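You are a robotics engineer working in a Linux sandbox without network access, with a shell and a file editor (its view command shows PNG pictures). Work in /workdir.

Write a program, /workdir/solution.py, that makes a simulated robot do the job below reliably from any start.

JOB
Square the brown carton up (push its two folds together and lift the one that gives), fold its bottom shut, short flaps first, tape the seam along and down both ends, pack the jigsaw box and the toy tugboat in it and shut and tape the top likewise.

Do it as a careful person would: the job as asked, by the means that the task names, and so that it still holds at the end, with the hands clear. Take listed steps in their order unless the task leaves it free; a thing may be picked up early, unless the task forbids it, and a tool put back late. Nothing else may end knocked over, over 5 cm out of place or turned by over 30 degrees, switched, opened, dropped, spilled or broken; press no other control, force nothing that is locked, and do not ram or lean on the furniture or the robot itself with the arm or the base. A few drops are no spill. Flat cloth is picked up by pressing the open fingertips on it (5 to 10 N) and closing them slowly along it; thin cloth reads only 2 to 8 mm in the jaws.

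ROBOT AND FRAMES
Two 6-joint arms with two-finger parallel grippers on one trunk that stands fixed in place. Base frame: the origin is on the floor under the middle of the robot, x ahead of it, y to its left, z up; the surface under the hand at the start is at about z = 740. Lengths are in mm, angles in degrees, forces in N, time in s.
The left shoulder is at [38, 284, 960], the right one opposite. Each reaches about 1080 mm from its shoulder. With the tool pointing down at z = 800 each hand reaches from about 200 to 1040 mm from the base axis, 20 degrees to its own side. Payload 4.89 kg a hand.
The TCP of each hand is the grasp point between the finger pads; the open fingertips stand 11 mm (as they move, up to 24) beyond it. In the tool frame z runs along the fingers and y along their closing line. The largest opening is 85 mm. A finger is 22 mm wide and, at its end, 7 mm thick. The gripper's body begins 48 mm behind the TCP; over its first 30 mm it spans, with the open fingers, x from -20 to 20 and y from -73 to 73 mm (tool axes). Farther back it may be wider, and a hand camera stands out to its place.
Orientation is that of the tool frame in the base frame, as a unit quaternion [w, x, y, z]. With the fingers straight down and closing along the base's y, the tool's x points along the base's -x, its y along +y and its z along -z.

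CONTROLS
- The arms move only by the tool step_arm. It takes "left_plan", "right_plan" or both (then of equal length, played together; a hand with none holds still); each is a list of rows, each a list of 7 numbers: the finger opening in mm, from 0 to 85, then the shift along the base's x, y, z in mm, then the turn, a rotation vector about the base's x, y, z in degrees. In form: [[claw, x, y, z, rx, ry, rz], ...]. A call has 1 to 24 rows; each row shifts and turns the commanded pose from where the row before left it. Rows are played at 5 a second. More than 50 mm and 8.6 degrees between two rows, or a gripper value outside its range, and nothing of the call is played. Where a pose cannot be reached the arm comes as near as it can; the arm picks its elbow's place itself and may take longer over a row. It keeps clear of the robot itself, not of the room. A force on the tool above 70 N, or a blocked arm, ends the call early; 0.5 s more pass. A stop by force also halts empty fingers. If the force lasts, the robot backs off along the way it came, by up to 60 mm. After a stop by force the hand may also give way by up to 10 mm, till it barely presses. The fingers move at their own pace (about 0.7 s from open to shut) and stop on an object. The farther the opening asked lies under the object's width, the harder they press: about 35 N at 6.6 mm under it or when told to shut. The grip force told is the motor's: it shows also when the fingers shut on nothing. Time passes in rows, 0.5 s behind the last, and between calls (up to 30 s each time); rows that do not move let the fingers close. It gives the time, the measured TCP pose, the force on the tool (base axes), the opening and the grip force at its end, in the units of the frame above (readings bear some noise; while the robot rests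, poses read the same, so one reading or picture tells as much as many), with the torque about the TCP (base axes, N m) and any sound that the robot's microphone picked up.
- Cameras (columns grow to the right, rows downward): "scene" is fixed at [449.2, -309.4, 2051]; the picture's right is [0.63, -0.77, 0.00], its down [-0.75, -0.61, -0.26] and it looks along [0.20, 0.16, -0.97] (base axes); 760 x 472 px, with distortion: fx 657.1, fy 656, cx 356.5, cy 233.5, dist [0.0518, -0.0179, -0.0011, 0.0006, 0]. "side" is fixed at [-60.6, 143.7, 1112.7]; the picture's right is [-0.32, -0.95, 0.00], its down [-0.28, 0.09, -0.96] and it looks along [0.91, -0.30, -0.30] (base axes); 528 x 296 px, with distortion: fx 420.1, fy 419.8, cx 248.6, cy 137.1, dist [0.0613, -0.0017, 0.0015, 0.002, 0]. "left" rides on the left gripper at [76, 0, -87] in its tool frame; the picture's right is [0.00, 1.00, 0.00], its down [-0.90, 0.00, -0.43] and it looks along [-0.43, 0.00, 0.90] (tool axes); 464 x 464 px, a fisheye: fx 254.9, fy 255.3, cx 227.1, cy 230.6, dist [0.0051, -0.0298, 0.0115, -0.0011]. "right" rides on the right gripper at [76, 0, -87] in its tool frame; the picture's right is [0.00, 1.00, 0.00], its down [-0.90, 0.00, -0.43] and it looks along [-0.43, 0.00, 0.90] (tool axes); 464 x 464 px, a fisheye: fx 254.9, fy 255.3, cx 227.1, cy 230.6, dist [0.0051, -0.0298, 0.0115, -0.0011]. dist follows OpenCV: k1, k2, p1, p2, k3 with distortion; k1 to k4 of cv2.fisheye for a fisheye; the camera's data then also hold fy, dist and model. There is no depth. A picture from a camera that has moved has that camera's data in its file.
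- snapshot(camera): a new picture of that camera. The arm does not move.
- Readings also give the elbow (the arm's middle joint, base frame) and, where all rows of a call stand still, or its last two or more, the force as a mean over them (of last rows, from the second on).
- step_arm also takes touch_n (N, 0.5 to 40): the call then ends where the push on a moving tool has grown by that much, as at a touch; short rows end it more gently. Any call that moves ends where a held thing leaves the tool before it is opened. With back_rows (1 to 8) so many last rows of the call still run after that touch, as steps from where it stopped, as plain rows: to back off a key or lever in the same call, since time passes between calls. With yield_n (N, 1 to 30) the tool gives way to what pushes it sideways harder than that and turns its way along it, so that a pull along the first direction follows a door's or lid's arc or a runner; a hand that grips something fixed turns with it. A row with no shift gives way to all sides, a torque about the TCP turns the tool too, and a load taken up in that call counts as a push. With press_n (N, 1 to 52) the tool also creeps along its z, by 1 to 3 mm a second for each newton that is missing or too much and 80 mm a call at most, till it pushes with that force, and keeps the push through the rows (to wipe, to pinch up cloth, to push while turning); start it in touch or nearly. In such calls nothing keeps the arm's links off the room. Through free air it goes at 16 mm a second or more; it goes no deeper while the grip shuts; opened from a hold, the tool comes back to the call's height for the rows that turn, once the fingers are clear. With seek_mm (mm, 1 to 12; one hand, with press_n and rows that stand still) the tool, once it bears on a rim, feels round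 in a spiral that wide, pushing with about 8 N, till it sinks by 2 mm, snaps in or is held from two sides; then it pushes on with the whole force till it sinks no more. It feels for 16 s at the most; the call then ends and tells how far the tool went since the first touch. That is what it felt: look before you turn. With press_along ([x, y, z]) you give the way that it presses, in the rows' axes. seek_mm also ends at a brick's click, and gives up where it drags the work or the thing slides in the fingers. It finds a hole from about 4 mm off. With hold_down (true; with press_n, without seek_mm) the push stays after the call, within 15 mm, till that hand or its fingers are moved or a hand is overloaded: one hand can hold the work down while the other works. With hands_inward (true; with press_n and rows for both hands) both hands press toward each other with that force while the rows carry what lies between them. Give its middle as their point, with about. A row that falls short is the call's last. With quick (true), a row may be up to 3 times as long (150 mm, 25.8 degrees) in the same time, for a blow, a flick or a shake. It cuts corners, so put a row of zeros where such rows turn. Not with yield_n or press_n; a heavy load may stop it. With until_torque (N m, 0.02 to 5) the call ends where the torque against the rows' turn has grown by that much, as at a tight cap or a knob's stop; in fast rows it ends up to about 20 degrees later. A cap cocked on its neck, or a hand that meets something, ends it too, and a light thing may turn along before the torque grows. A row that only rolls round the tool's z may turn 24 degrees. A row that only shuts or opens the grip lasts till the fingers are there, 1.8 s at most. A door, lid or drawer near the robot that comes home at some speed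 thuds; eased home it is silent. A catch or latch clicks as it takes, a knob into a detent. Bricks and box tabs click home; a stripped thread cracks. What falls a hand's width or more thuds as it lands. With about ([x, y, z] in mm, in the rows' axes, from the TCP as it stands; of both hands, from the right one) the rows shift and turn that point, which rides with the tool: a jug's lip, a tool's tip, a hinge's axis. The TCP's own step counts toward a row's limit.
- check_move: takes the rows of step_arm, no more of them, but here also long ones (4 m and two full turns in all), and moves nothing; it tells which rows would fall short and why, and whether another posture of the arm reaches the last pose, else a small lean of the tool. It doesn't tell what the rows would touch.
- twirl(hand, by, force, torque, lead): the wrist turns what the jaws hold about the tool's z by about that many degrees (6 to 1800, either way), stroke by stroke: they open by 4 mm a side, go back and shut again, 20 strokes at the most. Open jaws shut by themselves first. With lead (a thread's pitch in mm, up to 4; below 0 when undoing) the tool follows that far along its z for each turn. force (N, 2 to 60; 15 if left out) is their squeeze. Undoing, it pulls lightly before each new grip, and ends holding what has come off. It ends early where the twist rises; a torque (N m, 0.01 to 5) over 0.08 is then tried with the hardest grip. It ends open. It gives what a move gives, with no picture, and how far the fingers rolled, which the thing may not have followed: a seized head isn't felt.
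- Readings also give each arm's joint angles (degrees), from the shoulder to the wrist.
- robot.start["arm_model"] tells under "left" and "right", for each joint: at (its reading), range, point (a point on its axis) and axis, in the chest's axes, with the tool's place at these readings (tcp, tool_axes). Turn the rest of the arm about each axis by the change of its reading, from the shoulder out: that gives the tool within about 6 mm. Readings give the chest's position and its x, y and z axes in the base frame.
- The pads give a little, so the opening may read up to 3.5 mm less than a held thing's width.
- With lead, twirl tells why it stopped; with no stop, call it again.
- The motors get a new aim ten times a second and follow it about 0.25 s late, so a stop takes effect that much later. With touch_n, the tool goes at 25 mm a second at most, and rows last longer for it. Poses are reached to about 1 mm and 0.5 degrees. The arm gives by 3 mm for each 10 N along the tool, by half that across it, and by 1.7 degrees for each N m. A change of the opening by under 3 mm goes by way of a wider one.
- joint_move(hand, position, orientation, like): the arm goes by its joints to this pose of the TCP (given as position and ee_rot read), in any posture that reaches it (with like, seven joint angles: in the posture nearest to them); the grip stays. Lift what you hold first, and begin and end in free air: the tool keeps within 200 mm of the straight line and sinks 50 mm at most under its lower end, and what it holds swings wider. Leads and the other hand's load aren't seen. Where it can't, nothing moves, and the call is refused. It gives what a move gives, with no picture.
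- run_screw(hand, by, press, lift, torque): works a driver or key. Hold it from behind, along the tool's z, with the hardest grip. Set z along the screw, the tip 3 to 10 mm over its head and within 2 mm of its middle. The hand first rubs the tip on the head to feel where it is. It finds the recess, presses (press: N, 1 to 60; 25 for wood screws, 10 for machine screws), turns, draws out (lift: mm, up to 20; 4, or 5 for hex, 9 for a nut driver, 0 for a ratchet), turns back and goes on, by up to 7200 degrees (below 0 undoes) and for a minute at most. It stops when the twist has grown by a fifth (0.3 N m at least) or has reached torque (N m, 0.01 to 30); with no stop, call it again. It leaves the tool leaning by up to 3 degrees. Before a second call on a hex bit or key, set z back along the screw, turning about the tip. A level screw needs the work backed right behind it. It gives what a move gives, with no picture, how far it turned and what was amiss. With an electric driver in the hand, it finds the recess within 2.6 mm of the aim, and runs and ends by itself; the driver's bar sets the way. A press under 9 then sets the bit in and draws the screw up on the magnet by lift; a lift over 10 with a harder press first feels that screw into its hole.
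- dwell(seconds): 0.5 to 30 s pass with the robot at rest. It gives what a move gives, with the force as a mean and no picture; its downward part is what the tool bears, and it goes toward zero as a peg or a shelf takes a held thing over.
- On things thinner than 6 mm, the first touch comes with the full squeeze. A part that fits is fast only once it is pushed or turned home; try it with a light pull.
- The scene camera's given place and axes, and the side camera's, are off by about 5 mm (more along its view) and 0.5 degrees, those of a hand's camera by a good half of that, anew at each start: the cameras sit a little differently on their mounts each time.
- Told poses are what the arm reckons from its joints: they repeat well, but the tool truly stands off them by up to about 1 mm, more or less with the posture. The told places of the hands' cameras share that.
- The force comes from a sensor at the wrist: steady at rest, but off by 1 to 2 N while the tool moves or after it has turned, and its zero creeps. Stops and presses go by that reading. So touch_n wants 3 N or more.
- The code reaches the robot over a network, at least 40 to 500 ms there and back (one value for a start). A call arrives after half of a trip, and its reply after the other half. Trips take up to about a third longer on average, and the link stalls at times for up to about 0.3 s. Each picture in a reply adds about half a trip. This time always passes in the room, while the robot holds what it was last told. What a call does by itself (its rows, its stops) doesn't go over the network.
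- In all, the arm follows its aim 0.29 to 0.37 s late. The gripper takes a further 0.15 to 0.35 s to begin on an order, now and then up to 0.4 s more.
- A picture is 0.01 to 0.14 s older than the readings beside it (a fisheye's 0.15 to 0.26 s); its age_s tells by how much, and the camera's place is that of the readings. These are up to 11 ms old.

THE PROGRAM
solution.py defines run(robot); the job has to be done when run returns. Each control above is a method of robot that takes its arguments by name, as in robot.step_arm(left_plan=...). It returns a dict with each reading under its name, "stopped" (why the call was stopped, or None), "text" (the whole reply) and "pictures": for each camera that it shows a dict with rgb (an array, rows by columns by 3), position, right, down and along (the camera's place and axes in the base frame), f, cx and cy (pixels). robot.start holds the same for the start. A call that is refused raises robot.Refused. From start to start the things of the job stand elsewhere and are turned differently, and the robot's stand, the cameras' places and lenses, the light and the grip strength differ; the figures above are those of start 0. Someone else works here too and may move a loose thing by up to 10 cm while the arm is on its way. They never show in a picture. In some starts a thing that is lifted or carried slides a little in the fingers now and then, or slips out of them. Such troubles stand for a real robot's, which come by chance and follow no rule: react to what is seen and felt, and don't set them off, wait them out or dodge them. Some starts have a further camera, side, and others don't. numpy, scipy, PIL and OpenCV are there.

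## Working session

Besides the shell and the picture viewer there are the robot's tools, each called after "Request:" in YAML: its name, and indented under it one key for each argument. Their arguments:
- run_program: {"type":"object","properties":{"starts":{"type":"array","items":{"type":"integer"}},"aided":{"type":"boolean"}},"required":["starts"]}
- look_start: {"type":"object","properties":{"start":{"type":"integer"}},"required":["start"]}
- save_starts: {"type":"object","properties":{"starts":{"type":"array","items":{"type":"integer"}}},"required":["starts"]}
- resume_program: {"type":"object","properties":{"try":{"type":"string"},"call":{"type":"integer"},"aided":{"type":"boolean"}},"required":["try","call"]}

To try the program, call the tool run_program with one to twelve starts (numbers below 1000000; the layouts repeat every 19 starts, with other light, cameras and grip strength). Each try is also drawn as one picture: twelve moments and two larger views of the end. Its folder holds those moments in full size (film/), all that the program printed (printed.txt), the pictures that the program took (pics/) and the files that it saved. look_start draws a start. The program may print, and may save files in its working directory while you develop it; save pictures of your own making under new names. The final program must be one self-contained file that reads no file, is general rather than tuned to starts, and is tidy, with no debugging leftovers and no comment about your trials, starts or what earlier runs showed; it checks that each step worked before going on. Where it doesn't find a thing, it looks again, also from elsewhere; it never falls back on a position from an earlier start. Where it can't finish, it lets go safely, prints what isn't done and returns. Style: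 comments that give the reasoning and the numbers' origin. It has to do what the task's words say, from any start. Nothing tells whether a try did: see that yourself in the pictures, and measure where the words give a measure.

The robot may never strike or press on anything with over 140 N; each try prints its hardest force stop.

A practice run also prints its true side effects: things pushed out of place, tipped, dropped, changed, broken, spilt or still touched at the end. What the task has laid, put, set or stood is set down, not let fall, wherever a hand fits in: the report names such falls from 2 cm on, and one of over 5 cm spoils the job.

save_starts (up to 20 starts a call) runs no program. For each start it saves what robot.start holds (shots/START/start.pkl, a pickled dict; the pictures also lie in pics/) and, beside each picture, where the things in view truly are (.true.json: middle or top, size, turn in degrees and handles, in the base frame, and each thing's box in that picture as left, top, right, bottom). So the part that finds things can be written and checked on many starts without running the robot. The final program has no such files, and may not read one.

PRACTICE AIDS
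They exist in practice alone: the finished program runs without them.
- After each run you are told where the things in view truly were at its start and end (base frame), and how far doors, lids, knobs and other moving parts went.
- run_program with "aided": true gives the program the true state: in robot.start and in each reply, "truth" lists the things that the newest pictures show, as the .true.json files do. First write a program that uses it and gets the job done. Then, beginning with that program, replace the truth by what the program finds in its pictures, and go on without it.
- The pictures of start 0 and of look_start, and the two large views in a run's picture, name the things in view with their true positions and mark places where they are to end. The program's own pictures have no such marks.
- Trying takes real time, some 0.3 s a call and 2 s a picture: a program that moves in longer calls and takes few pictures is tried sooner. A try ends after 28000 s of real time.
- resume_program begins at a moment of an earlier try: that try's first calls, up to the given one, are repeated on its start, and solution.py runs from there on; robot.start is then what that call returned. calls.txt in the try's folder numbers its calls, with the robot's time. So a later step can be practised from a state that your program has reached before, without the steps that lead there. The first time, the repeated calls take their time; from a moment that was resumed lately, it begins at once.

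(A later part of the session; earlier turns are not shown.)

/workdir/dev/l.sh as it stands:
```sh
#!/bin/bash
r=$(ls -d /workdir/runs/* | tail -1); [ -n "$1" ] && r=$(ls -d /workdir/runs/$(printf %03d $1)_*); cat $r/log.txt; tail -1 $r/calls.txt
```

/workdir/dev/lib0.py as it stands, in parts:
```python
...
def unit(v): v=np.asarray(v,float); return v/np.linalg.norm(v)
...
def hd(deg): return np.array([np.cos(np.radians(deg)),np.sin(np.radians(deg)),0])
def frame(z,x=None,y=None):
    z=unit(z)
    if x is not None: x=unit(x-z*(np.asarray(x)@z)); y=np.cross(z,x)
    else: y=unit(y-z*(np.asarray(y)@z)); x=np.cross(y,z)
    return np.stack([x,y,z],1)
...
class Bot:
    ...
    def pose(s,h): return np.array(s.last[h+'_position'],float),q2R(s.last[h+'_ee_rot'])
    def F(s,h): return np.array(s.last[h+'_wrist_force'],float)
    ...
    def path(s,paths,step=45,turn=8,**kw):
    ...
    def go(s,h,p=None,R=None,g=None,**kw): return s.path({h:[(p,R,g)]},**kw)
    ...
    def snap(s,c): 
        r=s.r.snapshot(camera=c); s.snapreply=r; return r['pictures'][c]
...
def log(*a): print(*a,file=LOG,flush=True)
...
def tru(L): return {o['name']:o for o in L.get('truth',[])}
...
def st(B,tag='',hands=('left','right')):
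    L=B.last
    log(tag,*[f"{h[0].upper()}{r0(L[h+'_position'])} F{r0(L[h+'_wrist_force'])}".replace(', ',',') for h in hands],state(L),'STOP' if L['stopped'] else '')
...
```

View /workdir/pics/a.png

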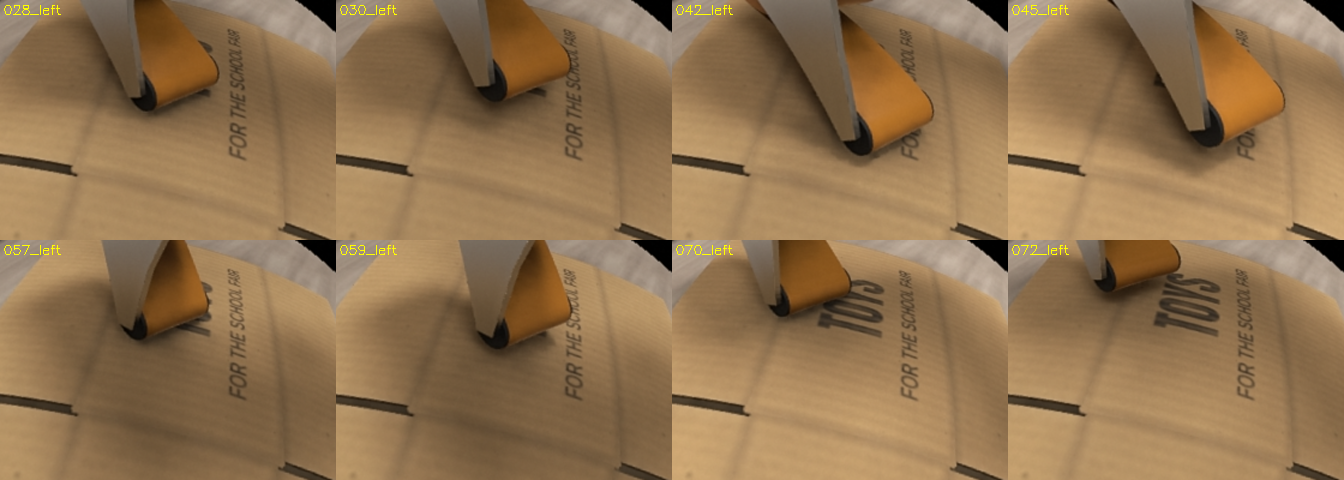

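```bash
cd /workdir/dev
cat > e6.py <<'EOF'
def sind(a): return np.sin(np.radians(a))
def cosd(a): return np.cos(np.radians(a))
def run(robot):
    B=Bot(robot)
    T=tru(B.last); c=T['brown carton']; C=np.array(c['centre']); C[2]=740
    u=hd(c['yaw']); v=hd(c['yaw']+90)
    def RL(t): return frame(-Z+u*np.tan(np.radians(t)),x=-u)
    def RR(t): return frame(-Z-u*np.tan(np.radians(t)),x=-u)
    eL=np.array([-10.5,0,18.5]); eR=np.array([10.5,0,18.5])
    def L(pt,t): return (pt-RL(t)@eL,RL(t),60)
    def Rr(pt,t): return (pt-RR(t)@eR,RR(t),60)
    a=C-u*150+Z*3.3; b=C+u*270+Z*7.2
    B.path({'left':[L(a+Z*40,9),L(a+Z*8,9)],'right':[Rr(b+Z*40,12),Rr(b+Z*8,12)]})
    B.go('left',B.cmd['left'][0]-Z*20,touch_n=4,step=3); B.go('right',B.cmd['right'][0]-Z*20,touch_n=4,step=3)
    dzL=(B.pose('left')[0]+RL(9)@eL)[2]-a[2]; dzR=(B.pose('right')[0]+RR(12)@eR)[2]-740-21*sind(12); log('dz',dzL,dzR)
    B.go('right',*Rr(b-u*40+Z*(dzR+1),20),step=10)
    B.go('right',B.cmd['right'][0]-u*30,touch_n=5,step=4); st(B,'met')
    lf=B.pose('left')[0]+RL(9)@eL; rf=B.pose('right')[0]+RR(20)@eR; log('span',(rf-lf)@u)
    Hb=(lf+rf)/2+u*35; Hb[2]=743.5
    def folds(W,tau,F=None,lift=0):
        d=np.sqrt(220**2+150**2+66000*cosd(W))
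        if F is None: F=min(36,650/max(33000*sind(W)/d-3.5,1))
        l=Hb+220*(-cosd(W-tau)*u+sind(W-tau)*Z); r=Hb+150*(cosd(tau)*u+sind(tau)*Z); e=unit(r-l)
        return l+e*F*.35+Z*(dzL+lift),r-e*F*.35+Z*(dzR+lift-F*.09)
    def td(W): return np.degrees(np.arctan2(220*sind(W),150+220*cosd(W)))
    def mv(seq,tag,step=8):
        B.path({'left':[L(folds(*s[:3])[0],s[3] if len(s)>3 else 9) for s in seq],'right':[Rr(folds(*s[:3])[1],20) for s in seq]},step=step)
        lf=B.pose('left')[0]+B.pose('left')[1]@eL; rf=B.pose('right')[0]+B.pose('right')[1]@eR; d=np.linalg.norm(rf-lf)
        st(B,f'{tag} d={d:.1f} Wd={np.degrees(np.arccos(min(1,(d*d-220**2-150**2)/66000))):.1f}')
    mv([(2,2,36)],'push',4)
    mv([(4,2,None),(6,2,None)],'6',4); mv([(W,2,None) for W in(9,12,15)],'15')
    mv([(W,2+(td(W)-2)*(W-15)/35,None) for W in(20,25,30)],'30')
    mv([(W,2+(td(W)-2)*(W-15)/35,None) for W in(35,40,45,50)],'50')
    mv([(W,td(W),None) for W in(60,70)],'70')
    for Wm in (90,100,108):
        mv([(W,td(W),None) for W in(Wm-10,Wm)],str(Wm))
        for d in (0,4,8,12):
            mv([(Wm-d,td(Wm-d),0)],f' relax{d}')
            if B.F('right')@u<1.2: break
    B.snap('side'); B.snap('scene')
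EOF
cat lib0.py e6.py > ../solution.py
```

```text
(no output)
```

Request:
run_program:
  starts: [2]
  aided: true

```text
start 2: the program ran to its end; ended at 33 s after 20 calls; force stops 0; side effects: toy carton back is still touched; toy carton left is still touched; picture: runs/014_start2/film.png
truly, at the start (base frame, mm): brown carton middle [639.0, -128.0, 742.0], turned -29.0 degrees; jigsaw box middle [569.0, 128.0, 760.0], turned -85.0 degrees; brown carton inside top [615.0, -171.0, 818.0], turned -29.0 degrees; toy tugboat middle [438.0, 15.0, 763.0], turned 132.0 degrees; brown carton back bottom flap middle [724.0, -283.0, 751.0], turned to 0.0 degrees (shut 90.0, open 0.0); brown carton left top flap middle [651.0, -32.0, 748.0], turned to 0.0 degrees (shut 90.0, open 0.0); brown carton front bottom flap middle [593.0, -210.0, 742.0], turned to 0.0 degrees (shut 90.0, open 0.0); brown carton back wall middle [770.0, -200.0, 751.0], turned to 178.0 degrees (shut 90.0, open 0.0); brown carton front top flap middle [684.0, -46.0, 742.0], turned to 0.0 degrees (shut 90.0, open 0.0); brown carton left bottom flap middle [564.0, -190.0, 748.0], turned to 0.0 degrees (shut 90.0, open 0.0); brown carton left wall middle [608.0, -111.0, 748.0], turned to 2.0 degrees (shut 90.0, open 0.0); red tape gun middle [961.0, -420.0, 769.0], turned 59.0 degrees; brown carton back top flap middle [815.0, -118.0, 751.0], turned to 0.0 degrees (shut 90.0, open 0.0)
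truly, at the end (base frame, mm): brown carton middle [625.0, -121.0, 813.0], turned -29.0 degrees; jigsaw box middle [569.0, 128.0, 760.0], turned -85.0 degrees; brown carton inside top [644.0, -188.0, 872.0], turned -29.0 degrees; toy tugboat middle [438.0, 15.0, 763.0], turned 132.0 degrees; brown carton left wall middle [574.0, -92.0, 956.0], turned to 108.8 degrees (shut 90.0, open 0.0); brown carton left bottom flap middle [531.0, -171.0, 956.0], turned to 0.0 degrees (shut 90.0, open 0.0); brown carton left top flap middle [618.0, -14.0, 956.0], turned to 0.0 degrees (shut 90.0, open 0.0); brown carton back wall middle [674.0, -148.0, 956.0], turned to 71.2 degrees (shut 90.0, open 0.0); brown carton right top flap middle [769.0, -98.0, 814.0], turned to -0.0 degrees (shut 90.0, open 0.0); brown carton right bottom flap middle [681.0, -255.0, 814.0], turned to -0.0 degrees (shut 90.0, open 0.0); brown carton back top flap middle [720.0, -66.0, 956.0], turned to 0.0 degrees (shut 90.0, open 0.0); brown carton back bottom flap middle [628.0, -230.0, 957.0], turned to 0.0 degrees (shut 90.0, open 0.0); brown carton front bottom flap middle [580.0, -203.0, 813.0], turned to 0.1 degrees (shut 90.0, open 0.0); brown carton front top flap middle [671.0, -39.0, 813.0], turned to 0.0 degrees (shut 90.0, open 0.0); red tape gun middle [961.0, -420.0, 769.0], turned 59.0 degrees; leaflet middle [986.0, 53.0, 873.0], turned -48.0 degrees
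truly, parts that move: brown carton back bottom flap turns from 90 (shut) to 0 (open) degrees: 0 at the start, 0 to 0 on the way, 0 at the end; brown carton left top flap turns from 90 (shut) to 0 (open) degrees: 0 at the start, 0 to 0 on the way, 0 at the end; brown carton front bottom flap turns from 90 (shut) to 0 (open) degrees: 0 at the start, 0 to 0.1 on the way, 0.1 at the end; brown carton back wall turns from 90 (shut) to 0 (open) degrees: 178 at the start, 69.6 to 178 on the way, 71.2 at the end; brown carton front top flap turns from 90 (shut) to 0 (open) degrees: 0 at the start, 0 to 0 on the way, 0 at the end; brown carton left bottom flap turns from 90 (shut) to 0 (open) degrees: 0 at the start, 0 to 0 on the way, 0 at the end; brown carton left wall turns from 90 (shut) to 0 (open) degrees: 2 at the start, 2 to 110.4 on the way, 108.8 at the end; brown carton back top flap turns from 90 (shut) to 0 (open) degrees: 0 at the start, 0 to 0 on the way, 0 at the end
```

```bash
cd /workdir/dev; ./l.sh | cut -c1-200;  ./v.py H=300 side scene
```

```text
dz -0.6296724180875799 1.0211966328380688
met L[496,-48,760] F[-1,0,0] R[846,-243,763] F[1,0,0] C[604,-109,742] y-29 t0 W=2  STOP
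span 371.07990126683416
push d=369.8 Wd=3.6 L[497,-50,758] F[-30,16,6] R[844,-245,765] F[29,-16,0] C[604,-110,742] y-29 t0 W=3  
6 d=369.1 Wd=8.1 L[497,-50,771] F[-29,16,0] R[844,-244,765] F[29,-16,0] C[604,-109,747] y-29 t3 W=6  
15 d=366.3 Wd=16.4 L[502,-53,807] F[-28,16,5] R[845,-245,765] F[26,-15,-1] C[606,-111,766] y-29 t13 W=16  
30 d=357.2 Wd=30.8 L[509,-57,838] F[-12,7,3] R[844,-243,783] F[13,-8,0] C[610,-113,781] y-29 t21 W=31  
50 d=337.0 Wd=49.7 L[508,-55,834] F[-8,4,1] R[828,-233,834] F[6,-4,3] C[610,-112,779] y-29 t20 W=51  
70 d=305.8 Wd=70.0 L[518,-61,860] F[-4,2,0] R[810,-224,860] F[4,-2,2] C[615,-115,793] y-29 t28 W=71  
90 d=265.0 Wd=90.6 L[530,-68,883] F[-4,2,0] R[787,-211,883] F[3,-1,1] C[621,-118,804] y-29 t35 W=92  
 relax0 d=267.1 Wd=89.6 L[529,-67,883] F[-2,0,-1] R[788,-211,882] F[1,0,0] C[621,-118,805] y-29 t35 W=91  
 relax4 d=276.1 Wd=85.3 L[526,-66,879] F[-1,1,-1] R[793,-214,878] F[1,0,0] C[619,-117,803] y-29 t33 W=87  
100 d=241.8 Wd=100.8 L[536,-71,892] F[-3,2,-1] R[773,-203,892] F[2,-1,1] C[624,-120,809] y-29 t38 W=102  
 relax0 d=244.4 Wd=99.7 L[535,-70,893] F[-2,1,-1] R[774,-203,892] F[1,0,0] C[623,-119,810] y-29 t38 W=101  
108 d=223.1 Wd=108.7 L[540,-74,899] F[-2,1,-1] R[761,-196,898] F[2,0,0] C[626,-121,813] y-29 t40 W=110  
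   !! stopped in row 1 (right hand): the held thing left the tool; the commanded pose is now the measured one
 relax0 d=226.4 Wd=107.3 L[539,-72,898] F[-2,1,-1] R[762,-197,898] F[1,0,0] C[625,-121,813] y-29 t40 W=109  STOP
20 33.4 s snapshot
/workdir/runs/014_start2
```

```bash
cd /workdir/dev
python3 - <<'EOF'
s=open('e6.py').read()
s=s[:s.index("    for Wm in (90,100,108):")]+'''    for Wm in (100,120):
        mv([(W,td(W),None) for W in(Wm-20,Wm-10,Wm)],str(Wm))
        for d in range(6,60,6):
            mv([(Wm-d,td(Wm-d),0)],f' relax{d}')
            if 180-tru(B.last)['brown carton back wall']['now']>Wm-d+4: break
        B.last=robot.dwell(seconds=10); st(B,'dwell')
'''
open('e6.py','w').write(s)
EOF
cat lib0.py e6.py > ../solution.py
```

```text
(no output)
```

Request:
run_program:
  starts: [2]
  aided: true

```text
start 2: the program ran to its end; ended at 74 s after 33 calls; force stops 0; side effects: toy carton is still touched; toy carton right is still touched; toy carton left is still touched; picture: runs/015_start2/film.png
truly, at the start (base frame, mm): brown carton middle [639.0, -128.0, 742.0], turned -29.0 degrees; jigsaw box middle [569.0, 128.0, 760.0], turned -85.0 degrees; brown carton inside top [615.0, -171.0, 818.0], turned -29.0 degrees; toy tugboat middle [438.0, 15.0, 763.0], turned 132.0 degrees; brown carton back bottom flap middle [724.0, -283.0, 751.0], turned to 0.0 degrees (shut 90.0, open 0.0); brown carton left top flap middle [651.0, -32.0, 748.0], turned to 0.0 degrees (shut 90.0, open 0.0); brown carton front bottom flap middle [593.0, -210.0, 742.0], turned to 0.0 degrees (shut 90.0, open 0.0); brown carton back wall middle [770.0, -200.0, 751.0], turned to 178.0 degrees (shut 90.0, open 0.0); brown carton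 front top flap middle [684.0, -46.0, 742.0], turned to 0.0 degrees (shut 90.0, open 0.0); brown carton left bottom flap middle [564.0, -190.0, 748.0], turned to 0.0 degrees (shut 90.0, open 0.0); brown carton left wall middle [608.0, -111.0, 748.0], turned to 2.0 degrees (shut 90.0, open 0.0); red tape gun middle [961.0, -420.0, 769.0], turned 59.0 degrees; brown carton back top flap middle [815.0, -118.0, 751.0], turned to 0.0 degrees (shut 90.0, open 0.0)
truly, at the end (base frame, mm): brown carton middle [614.0, -111.0, 791.0], turned -29.0 degrees; jigsaw box middle [569.0, 128.0, 760.0], turned -85.0 degrees; brown carton inside top [620.0, -171.0, 860.0], turned -29.0 degrees; toy tugboat middle [438.0, 15.0, 763.0], turned 132.0 degrees; brown carton left wall middle [577.0, -91.0, 893.0], turned to 67.9 degrees (shut 90.0, open 0.0); brown carton left bottom flap middle [534.0, -170.0, 893.0], turned to 0.0 degrees (shut 90.0, open 0.0); brown carton back wall middle [714.0, -167.0, 893.0], turned to 112.1 degrees (shut 90.0, open 0.0); brown carton left top flap middle [620.0, -12.0, 893.0], turned to 0.0 degrees (shut 90.0, open 0.0); brown carton right bottom flap middle [707.0, -266.0, 791.0], turned to -0.0 degrees (shut 90.0, open 0.0); brown carton back bottom flap middle [669.0, -249.0, 893.0], turned to 0.0 degrees (shut 90.0, open 0.0); brown carton back top flap middle [759.0, -85.0, 893.0], turned to 0.0 degrees (shut 90.0, open 0.0); brown carton front bottom flap middle [568.0, -193.0, 791.0], turned to 0.0 degrees (shut 90.0, open 0.0); brown carton front top flap middle [659.0, -29.0, 791.0], turned to 0.0 degrees (shut 90.0, open 0.0); red tape gun middle [961.0, -420.0, 769.0], turned 59.0 degrees; leaflet middle [986.0, 53.0, 873.0], turned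 -48.0 degrees
truly, parts that move: brown carton back bottom flap turns from 90 (shut) to 0 (open) degrees: 0 at the start, 0 to 0 on the way, 0 at the end; brown carton left top flap turns from 90 (shut) to 0 (open) degrees: 0 at the start, 0 to 0 on the way, 0 at the end; brown carton front bottom flap turns from 90 (shut) to 0 (open) degrees: 0 at the start, 0 to 0 on the way, 0 at the end; brown carton back wall turns from 90 (shut) to 0 (open) degrees: 178 at the start, 56 to 178 on the way, 112.1 at the end; brown carton front top flap turns from 90 (shut) to 0 (open) degrees: 0 at the start, 0 to 0.1 on the way, 0 at the end; brown carton left bottom flap turns from 90 (shut) to 0 (open) degrees: 0 at the start, 0 to 0 on the way, 0 at the end; brown carton left wall turns from 90 (shut) to 0 (open) degrees: 2 at the start, 2 to 124 on the way, 67.9 at the end; brown carton back top flap turns from 90 (shut) to 0 (open) degrees: 0 at the start, 0 to 0 on the way, 0 at the end
```

```bash
cd /workdir/dev; ./l.sh | cut -c1-200 | tail -n +9
```

```text
70 d=306.0 Wd=69.9 L[517,-61,860] F[-5,3,0] R[810,-224,860] F[4,-2,1] C[615,-114,793] y-29 t28 W=71  
   !! stopped in row 1 (left hand): the held thing left the tool; the commanded pose is now the measured one
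100 d=306.8 Wd=69.4 L[517,-60,860] F[-2,1,-2] R[810,-224,859] F[2,-1,-1] C[614,-114,793] y-29 t28 W=71  STOP
 relax6 d=257.3 Wd=94.1 L[531,-69,887] F[-2,1,-1] R[782,-207,886] F[2,-1,-1] C[622,-117,807] y-29 t36 W=96  
 relax12 d=269.9 Wd=88.3 L[528,-67,882] F[-2,1,-1] R[790,-212,880] F[1,-1,0] C[620,-117,804] y-29 t35 W=90  
 relax18 d=282.8 Wd=82.1 L[524,-65,875] F[-1,1,-1] R[797,-216,874] F[0,0,0] C[618,-115,801] y-29 t33 W=84  
 relax24 d=294.4 Wd=76.2 L[521,-63,869] F[-2,1,-1] R[804,-220,867] F[1,0,0] C[617,-114,797] y-29 t31 W=78  
 relax30 d=305.3 Wd=70.2 L[518,-60,861] F[-2,1,0] R[810,-223,860] F[2,0,0] C[615,-113,794] y-29 t28 W=72  
 relax36 d=315.8 Wd=64.1 L[514,-59,854] F[-2,1,0] R[816,-226,852] F[2,0,0] C[613,-112,790] y-29 t26 W=65  
 relax42 d=325.3 Wd=58.1 L[511,-57,847] F[-3,2,0] R[821,-229,844] F[2,0,1] C[612,-112,786] y-29 t24 W=59  
 relax48 d=334.0 Wd=52.0 L[508,-55,837] F[-4,2,1] R[826,-232,837] F[2,0,2] C[610,-111,782] y-29 t21 W=53  
 relax54 d=341.9 Wd=45.8 L[505,-54,830] F[-1,1,0] R[830,-234,828] F[2,0,2] C[609,-110,778] y-29 t19 W=47  
dwell L[505,-54,830] F[-2,2,0] R[830,-234,828] F[3,0,1] C[608,-110,778] y-29 t19 W=47  
120 d=192.2 Wd=121.0 L[546,-76,910] F[-6,4,4] R[740,-184,904] F[7,-3,-1] C[631,-122,818] y-29 t44 W=124  
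 relax6 d=208.6 Wd=114.5 L[543,-74,903] F[-1,0,-1] R[751,-190,902] F[0,0,-1] C[628,-120,815] y-29 t42 W=116  
 relax12 d=224.0 Wd=108.3 L[539,-72,899] F[-1,1,-1] R[761,-195,898] F[0,0,0] C[626,-118,813] y-29 t41 W=110  
 relax18 d=238.1 Wd=102.4 L[536,-71,894] F[0,0,-1] R[771,-200,893] F[1,0,1] C[625,-118,810] y-29 t39 W=104  
 relax24 d=251.5 Wd=96.7 L[533,-69,889] F[-1,1,-1] R[779,-205,888] F[1,0,0] C[624,-117,807] y-29 t37 W=98  
 relax30 d=265.1 Wd=90.6 L[530,-67,884] F[-1,1,0] R[787,-209,883] F[1,0,1] C[622,-116,805] y-29 t35 W=92  
 relax36 d=277.6 Wd=84.6 L[526,-65,878] F[-2,1,0] R[794,-213,877] F[1,0,2] C[620,-115,802] y-29 t33 W=86  
 relax42 d=290.1 Wd=78.4 L[522,-62,870] F[-2,1,0] R[801,-217,870] F[2,0,2] C[618,-113,798] y-29 t31 W=80  
 relax48 d=301.3 Wd=72.5 L[519,-61,864] F[-2,1,0] R[808,-221,863] F[2,0,2] C[616,-113,795] y-29 t29 W=74  
 relax54 d=311.9 Wd=66.4 L[515,-59,856] F[-1,0,0] R[814,-224,855] F[1,0,2] C[614,-111,791] y-29 t27 W=68  
dwell L[515,-59,857] F[-2,1,0] R[814,-224,855] F[1,0,1] C[614,-111,791] y-29 t27 W=68  
33 73.6 s dwell
```

```bash
cd /workdir; ls; ls dev; cat dev/lib0.py
```

```text
dev
pics
runs
shots
solution.py
start0
cam.py
e1.py
e2.py
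e3.py
e4.py
e5.py
e6.py
gunpos.py
l.sh
lib0.py
t.py
v.py
import numpy as np, cv2, json, time
from scipy.spatial.transform import Rotation as Rot
Z=np.array([0,0,1.])
def unit(v): v=np.asarray(v,float); return v/np.linalg.norm(v)
def rot(axis,deg): return Rot.from_rotvec(unit(axis)*np.radians(deg)).as_matrix()
def hd(deg): return np.array([np.cos(np.radians(deg)),np.sin(np.radians(deg)),0])
def frame(z,x=None,y=None):
    z=unit(z)
    if x is not None: x=unit(x-z*(np.asarray(x)@z)); y=np.cross(z,x)
    else: y=unit(y-z*(np.asarray(y)@z)); x=np.cross(y,z)
    return np.stack([x,y,z],1)
def q2R(q): return Rot.from_quat([q[1],q[2],q[3],q[0]]).as_matrix()
def R2q(R): q=Rot.from_matrix(R).as_quat(); return [float(q[3]),float(q[0]),float(q[1]),float(q[2])]
class Bot:
    def __init__(s,robot):
        s.r=robot; s.last=robot.start; s.gap={}; s.cmd={}
        for h in('left','right'):
            s.cmd[h]=s.pose(h); s.gap[h]=min(85,max(0,s.last[h+'_finger_gap'])) if s.last[h+'_grasp_force']<5 else 0
    def pose(s,h): return np.array(s.last[h+'_position'],float),q2R(s.last[h+'_ee_rot'])
    def F(s,h): return np.array(s.last[h+'_wrist_force'],float)
    def show(s,tag=''):
        L=s.last
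        print(tag,'t',L.get('t'),'stop',L.get('stopped'))
        for h in('left','right'):
            print('   ',h,L[h+'_position'],'F',L[h+'_wrist_force'],'T',L[h+'_wrist_torque'],'gap',L[h+'_finger_gap'],L[h+'_grasp_force'],'q',L[h+'_joint angles'])
    def path(s,paths,step=45,turn=8,**kw):
        "paths: hand -> list of (p,R,gap) waypoints, all the same length"
        cur={h:s.cmd[h] for h in paths}; rows={h:[] for h in paths}; ends={h:[] for h in paths}
        for k in range(len(next(iter(paths.values())))):
            n=1; d={}
            for h in paths:
                p,R,g=paths[h][k]; p0,R0=cur[h]
                p=p0 if p is None else np.asarray(p,float); R=R0 if R is None else R
                if g is not None: s.gap[h]=g
                rv=Rot.from_matrix(R@R0.T).as_rotvec(degrees=True)
                d[h]=(p-p0,rv,p0,R0); cur[h]=(p,R)
                n=max(n,int(np.ceil(np.linalg.norm(p-p0)/step-1e-6)),int(np.ceil(np.linalg.norm(rv)/turn-1e-6)))
            for h in paths:
                dp,rv,p0,R0=d[h]
                for i in range(n):
                    rows[h].append([float(s.gap[h])]+list(map(float,dp/n))+list(map(float,rv/n)))
                    ends[h].append((p0+dp*(i+1)/n,Rot.from_rotvec(rv*(i+1)/n,degrees=True).as_matrix()@R0))
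        N=len(next(iter(rows.values())))
        for i in range(0,N,24):
            s.last=s.r.step_arm(**{h+'_plan':rows[h][i:i+24] for h in rows},**kw)
            for h in rows: s.cmd[h]=ends[h][min(i+23,N-1)]
            odd=[l for l in s.last['text'].split('\n') if not l.startswith(('left_','right_','chest','t:','truth','left joints allow','right joints allow')) and 'as much as was asked' not in l]
            if odd: log('   !!',' | '.join(odd)[:260])
            if s.last['stopped'] or 'short' in s.last['text']:
                for h in rows: s.cmd[h]=s.pose(h)
                return False
        return True
    def go(s,h,p=None,R=None,g=None,**kw): return s.path({h:[(p,R,g)]},**kw)
    def jm(s,h,p,R,like=None):
        kw={} if like is None else {'like':list(map(float,like))}
        s.last=s.r.joint_move(hand=h,position=list(map(float,p)),orientation=R2q(R),**kw); s.cmd[h]=s.pose(h)
    def snap(s,c): 
        r=s.r.snapshot(camera=c); s.snapreply=r; return r['pictures'][c]
CAM=np.array([76,0,-87.]); 
def campose(eye,target,up):
    "tool pose that puts the hand camera at eye looking at target"
    a=unit(np.asarray(target,float)-eye); r=unit(np.cross(a,up)); d=np.cross(a,r)
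    C=np.stack([r,d,a],1); Ct=np.array([[0,1,0],[-.9028,0,-.43],[-.43,0,.9028]]).T
    R=C@Ct.T; u,_,v=np.linalg.svd(R); R=u@v
    return np.asarray(eye,float)-R@CAM,R

LIM=np.array([[-170,170],[-95,112],[0,0],[2,164],[-66,273],[-170,170],[-175,175]],float)
def fk(h,q):
    s=1 if h=='right' else -1
    b=np.array([60,-420*s,960.]); R=rot(Z,s*q[0]); y=R[:,1]; n=s*y
    sh=b+138*n; R=R@rot([0,1,0],q[1]); el=b+7*n+425*R[:,2]; R=R@rot([0,1,0],q[3]); w1=el+392*R[:,2]
    R=R@rot([0,1,0],-q[4]); w2=w1+127*n; W=w2+100*R[:,0]; R=R@rot([1,0,0],-s*q[5]); R=R@rot([0,1,0],q[6])
    T=R@np.array([[-1,0,0],[0,0,s],[0,s,0.]])
    return W+242*T[:,2],T,dict(b=b,sh=sh,el=el,w1=w1,w2=w2,W=W,n=n)
def ik(h,p,R,flip=1):
    s=1 if h=='right' else -1
    b=np.array([60,-420*s,960.]); zt=R[:,2]; W=p-242*zt; d=W-b; r=np.hypot(d[0],d[1])
    if r<140: return None
    a1=np.arctan2(d[1],d[0])-s*np.arcsin(134/r)
    x=np.array([np.cos(a1),np.sin(a1),0]); y=np.array([-x[1],x[0],0]); n=s*y
    c=np.clip(zt@n,-1,1); q6=flip*np.degrees(np.arccos(c))
    a=np.cross(zt,y)*flip; 
    if np.linalg.norm(a)<1e-6: return None
    a=unit(a); phi=np.degrees(np.arctan2(-a[2],a@x))
    w=d-100*a; X,Zz=w@x,w[2]; c4=(X*X+Zz*Zz-425**2-392**2)/(2*425*392)
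    if abs(c4)>1: return None
    q4=np.arccos(c4); q2=np.degrees(np.arctan2(X,Zz)-np.arctan2(392*np.sin(q4),425+392*np.cos(q4))); q4=np.degrees(q4)
    q5=(q2+q4-phi+76)%360-76
    q=np.array([s*np.degrees(a1),q2,0,q4,q5,q6,0])
    T=fk(h,q)[1]; q[6]=s*np.degrees(np.arctan2(R[:,0]@T[:,1],R[:,0]@T[:,0]))
    return q
LOG=open('log.txt','a') if __name__!='lib0' else None
def log(*a): print(*a,file=LOG,flush=True)
def r0(v): return np.round(np.asarray(v,float)).astype(int).tolist()
def r1(v): return np.round(np.asarray(v,float),1).tolist()
def tru(L): return {o['name']:o for o in L.get('truth',[])}
def state(L):
    T=tru(L); s=''
    c=T.get('brown carton')
    if c: s+=f"C{r0(c['centre'])} y{c['yaw']:.0f} t{c['tilt']:.0f} "
    for n in sorted(T):
        if 'now' in T[n] and 'carton' in n and abs(T[n]['now'])>.6:
            w=n.split()[2:]
            if w[1]=='wall':
                if 'W=' not in s: s+=f"W={T[n]['now'] if w[0]!='back' else 180-T[n]['now']:.0f} "
            else: s+=('K' if w[0]=='back' else w[0][0].upper())+w[1][0]+f"={T[n]['now']:.0f} "
    for n in T:
        if 'tape' in n and 'gun' not in n: s+=str({k:v for k,v in T[n].items() if k!='box'})
    return s.replace(', ',',')
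def st(B,tag='',hands=('left','right')):
    L=B.last
    log(tag,*[f"{h[0].upper()}{r0(L[h+'_position'])} F{r0(L[h+'_wrist_force'])}".replace(', ',',') for h in hands],state(L),'STOP' if L['stopped'] else '')
ROLLER=np.array([141.5,-50.5,0])
def grip_in_gun(lam=45,a0=-50):
    return np.array([a0,-17,2.]),frame(np.array([np.sin(np.radians(lam)),0,-np.cos(np.radians(lam))]),x=np.array([1.,0,0]))
def gun_tool(rc,c,pitch,grip):
    "tool pose for roller centre rc, roller axis c (level), pitch: 0 = nose straight down, + = handle leaning toward travel m=c x Z"
    m=np.cross(c,Z); a=-Z*np.cos(np.radians(pitch))-m*np.sin(np.radians(pitch)); G=np.stack([a,np.cross(c,a),c],1)
    return rc+G@(grip[0]-ROLLER),G@grip[1]
def gunstate(L,c):
    g=tru(L).get('red tape gun'); return '' if g is None else f"gun{r0(g['centre'])} H{r0(g['handles'][0])}"
def jgo(B,h,p,R,g=None,flip=1,**kw):
    q0=np.array(B.last[h+'_joint angles']); q1=ik(h,np.asarray(p,float),R,flip)
    assert q1 is not None and np.all(q1>=LIM[:,0]) and np.all(q1<=LIM[:,1]), q1
    n=int(max(np.abs(q1-q0).sum()/7,np.linalg.norm(p-B.cmd[h][0])/35,1))+1
    return B.path({h:[fk(h,q0+(q1-q0)*k/n)[:2]+(g,) for k in range(1,n)]+[(p,R,g)]},**kw)
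```

```bash
cd /workdir; cat dev/e6.py; cat dev/v.py; cat dev/l.sh; ls runs* tries* 2>/dev/null | head -40
```

```text
def sind(a): return np.sin(np.radians(a))
def cosd(a): return np.cos(np.radians(a))
def run(robot):
    B=Bot(robot)
    T=tru(B.last); c=T['brown carton']; C=np.array(c['centre']); C[2]=740
    u=hd(c['yaw']); v=hd(c['yaw']+90)
    def RL(t): return frame(-Z+u*np.tan(np.radians(t)),x=-u)
    def RR(t): return frame(-Z-u*np.tan(np.radians(t)),x=-u)
    eL=np.array([-10.5,0,18.5]); eR=np.array([10.5,0,18.5])
    def L(pt,t): return (pt-RL(t)@eL,RL(t),60)
    def Rr(pt,t): return (pt-RR(t)@eR,RR(t),60)
    a=C-u*150+Z*3.3; b=C+u*270+Z*7.2
    B.path({'left':[L(a+Z*40,9),L(a+Z*8,9)],'right':[Rr(b+Z*40,12),Rr(b+Z*8,12)]})
    B.go('left',B.cmd['left'][0]-Z*20,touch_n=4,step=3); B.go('right',B.cmd['right'][0]-Z*20,touch_n=4,step=3)
    dzL=(B.pose('left')[0]+RL(9)@eL)[2]-a[2]; dzR=(B.pose('right')[0]+RR(12)@eR)[2]-740-21*sind(12); log('dz',dzL,dzR)
    B.go('right',*Rr(b-u*40+Z*(dzR+1),20),step=10)
    B.go('right',B.cmd['right'][0]-u*30,touch_n=5,step=4); st(B,'met')
    lf=B.pose('left')[0]+RL(9)@eL; rf=B.pose('right')[0]+RR(20)@eR; log('span',(rf-lf)@u)
    Hb=(lf+rf)/2+u*35; Hb[2]=743.5
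    def folds(W,tau,F=None,lift=0):
        d=np.sqrt(220**2+150**2+66000*cosd(W))
        if F is None: F=min(36,650/max(33000*sind(W)/d-3.5,1))
        l=Hb+220*(-cosd(W-tau)*u+sind(W-tau)*Z); r=Hb+150*(cosd(tau)*u+sind(tau)*Z); e=unit(r-l)
        return l+e*F*.35+Z*(dzL+lift),r-e*F*.35+Z*(dzR+lift-F*.09)
    def td(W): return np.degrees(np.arctan2(220*sind(W),150+220*cosd(W)))
    def mv(seq,tag,step=8):
        B.path({'left':[L(folds(*s[:3])[0],s[3] if len(s)>3 else 9) for s in seq],'right':[Rr(folds(*s[:3])[1],20) for s in seq]},step=step)
        lf=B.pose('left')[0]+B.pose('left')[1]@eL; rf=B.pose('right')[0]+B.pose('right')[1]@eR; d=np.linalg.norm(rf-lf)
        st(B,f'{tag} d={d:.1f} Wd={np.degrees(np.arccos(min(1,(d*d-220**2-150**2)/66000))):.1f}')
    mv([(2,2,36)],'push',4)
    mv([(4,2,None),(6,2,None)],'6',4); mv([(W,2,None) for W in(9,12,15)],'15')
    mv([(W,2+(td(W)-2)*(W-15)/35,None) for W in(20,25,30)],'30')
    mv([(W,2+(td(W)-2)*(W-15)/35,None) for W in(35,40,45,50)],'50')
    mv([(W,td(W),None) for W in(60,70)],'70')
    for Wm in (100,120):
        mv([(W,td(W),None) for W in(Wm-20,Wm-10,Wm)],str(Wm))
        for d in range(6,60,6):
            mv([(Wm-d,td(Wm-d),0)],f' relax{d}')
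            if 180-tru(B.last)['brown carton back wall']['now']>Wm-d+4: break
        B.last=robot.dwell(seconds=10); st(B,'dwell')
#!/usr/bin/env python3
"usage: v.py [run] specs... ; spec = camera[:index or slice][@x0,y0,x1,y1]; writes pics/a.png"
import sys,glob,os,cv2,numpy as np
a=sys.argv[1:]; runs=sorted(glob.glob('/workdir/runs/*')); run=runs[-1]; H=330; W=1400
if a and a[0].isdigit(): run=glob.glob(f'/workdir/runs/{int(a[0]):03d}_*')[0]; a=a[1:]
L=[]
for s in a:
    if s.startswith('H='): H=int(s[2:]); continue
    crop=None
    if '@' in s: s,c=s.split('@'); crop=list(map(int,c.split(',')))
    cam,_,ix=s.partition(':')
    fs=sorted(glob.glob(f'{run}/film/*')) if cam=='film' else (sorted(glob.glob(f'{run}/{cam[1:]}*.png')) if cam[0]=='/' else [f for f in sorted(glob.glob(f'{run}/pics/*_{cam}.png')) if '/000_' not in f])
    if ix: fs=eval(f'fs[{ix}]') if ':' in ix else [fs[int(i)] for i in ix.split(',')]
    for f in fs:
        im=cv2.imread(f)
        if crop: im=im[crop[1]:crop[3],crop[0]:crop[2]]
        k=H/im.shape[0]; im=cv2.resize(im,(int(im.shape[1]*k),H),interpolation=cv2.INTER_CUBIC if k>1 else cv2.INTER_AREA)
        if cam in('left','right') and im.mean()<90: im=(255*(im/255.)**.75).astype(np.uint8)
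        cv2.putText(im,os.path.basename(f)[:-4],(3,14),0,.45,(0,255,255),1); L.append(im)
rows=[[]]
for im in L:
    if rows[-1] and sum(i.shape[1] for i in rows[-1])+im.shape[1]>W: rows.append([])
    rows[-1].append(im)
if L:
    R=[np.hstack([cv2.copyMakeBorder(i,0,max(j.shape[0] for j in r)-i.shape[0],0,0,0) for i in r]) for r in rows]; w=max(r.shape[1] for r in R)
    cv2.imwrite('/workdir/pics/a.png',np.vstack([cv2.copyMakeBorder(r,0,0,0,w-r.shape[1],0) for r in R]))
print(run)
#!/bin/bash
r=$(ls -d /workdir/runs/* | tail -1); [ -n "$1" ] && r=$(ls -d /workdir/runs/$(printf %03d $1)_*); cat $r/log.txt; tail -1 $r/calls.txt
runs:
002_start2
003_start2
004_start2
005_start2
006_start2
007_start2
008_start2
009_start2
010_start2
011_start2
012_start2
013_start2
014_start2
015_start2
```

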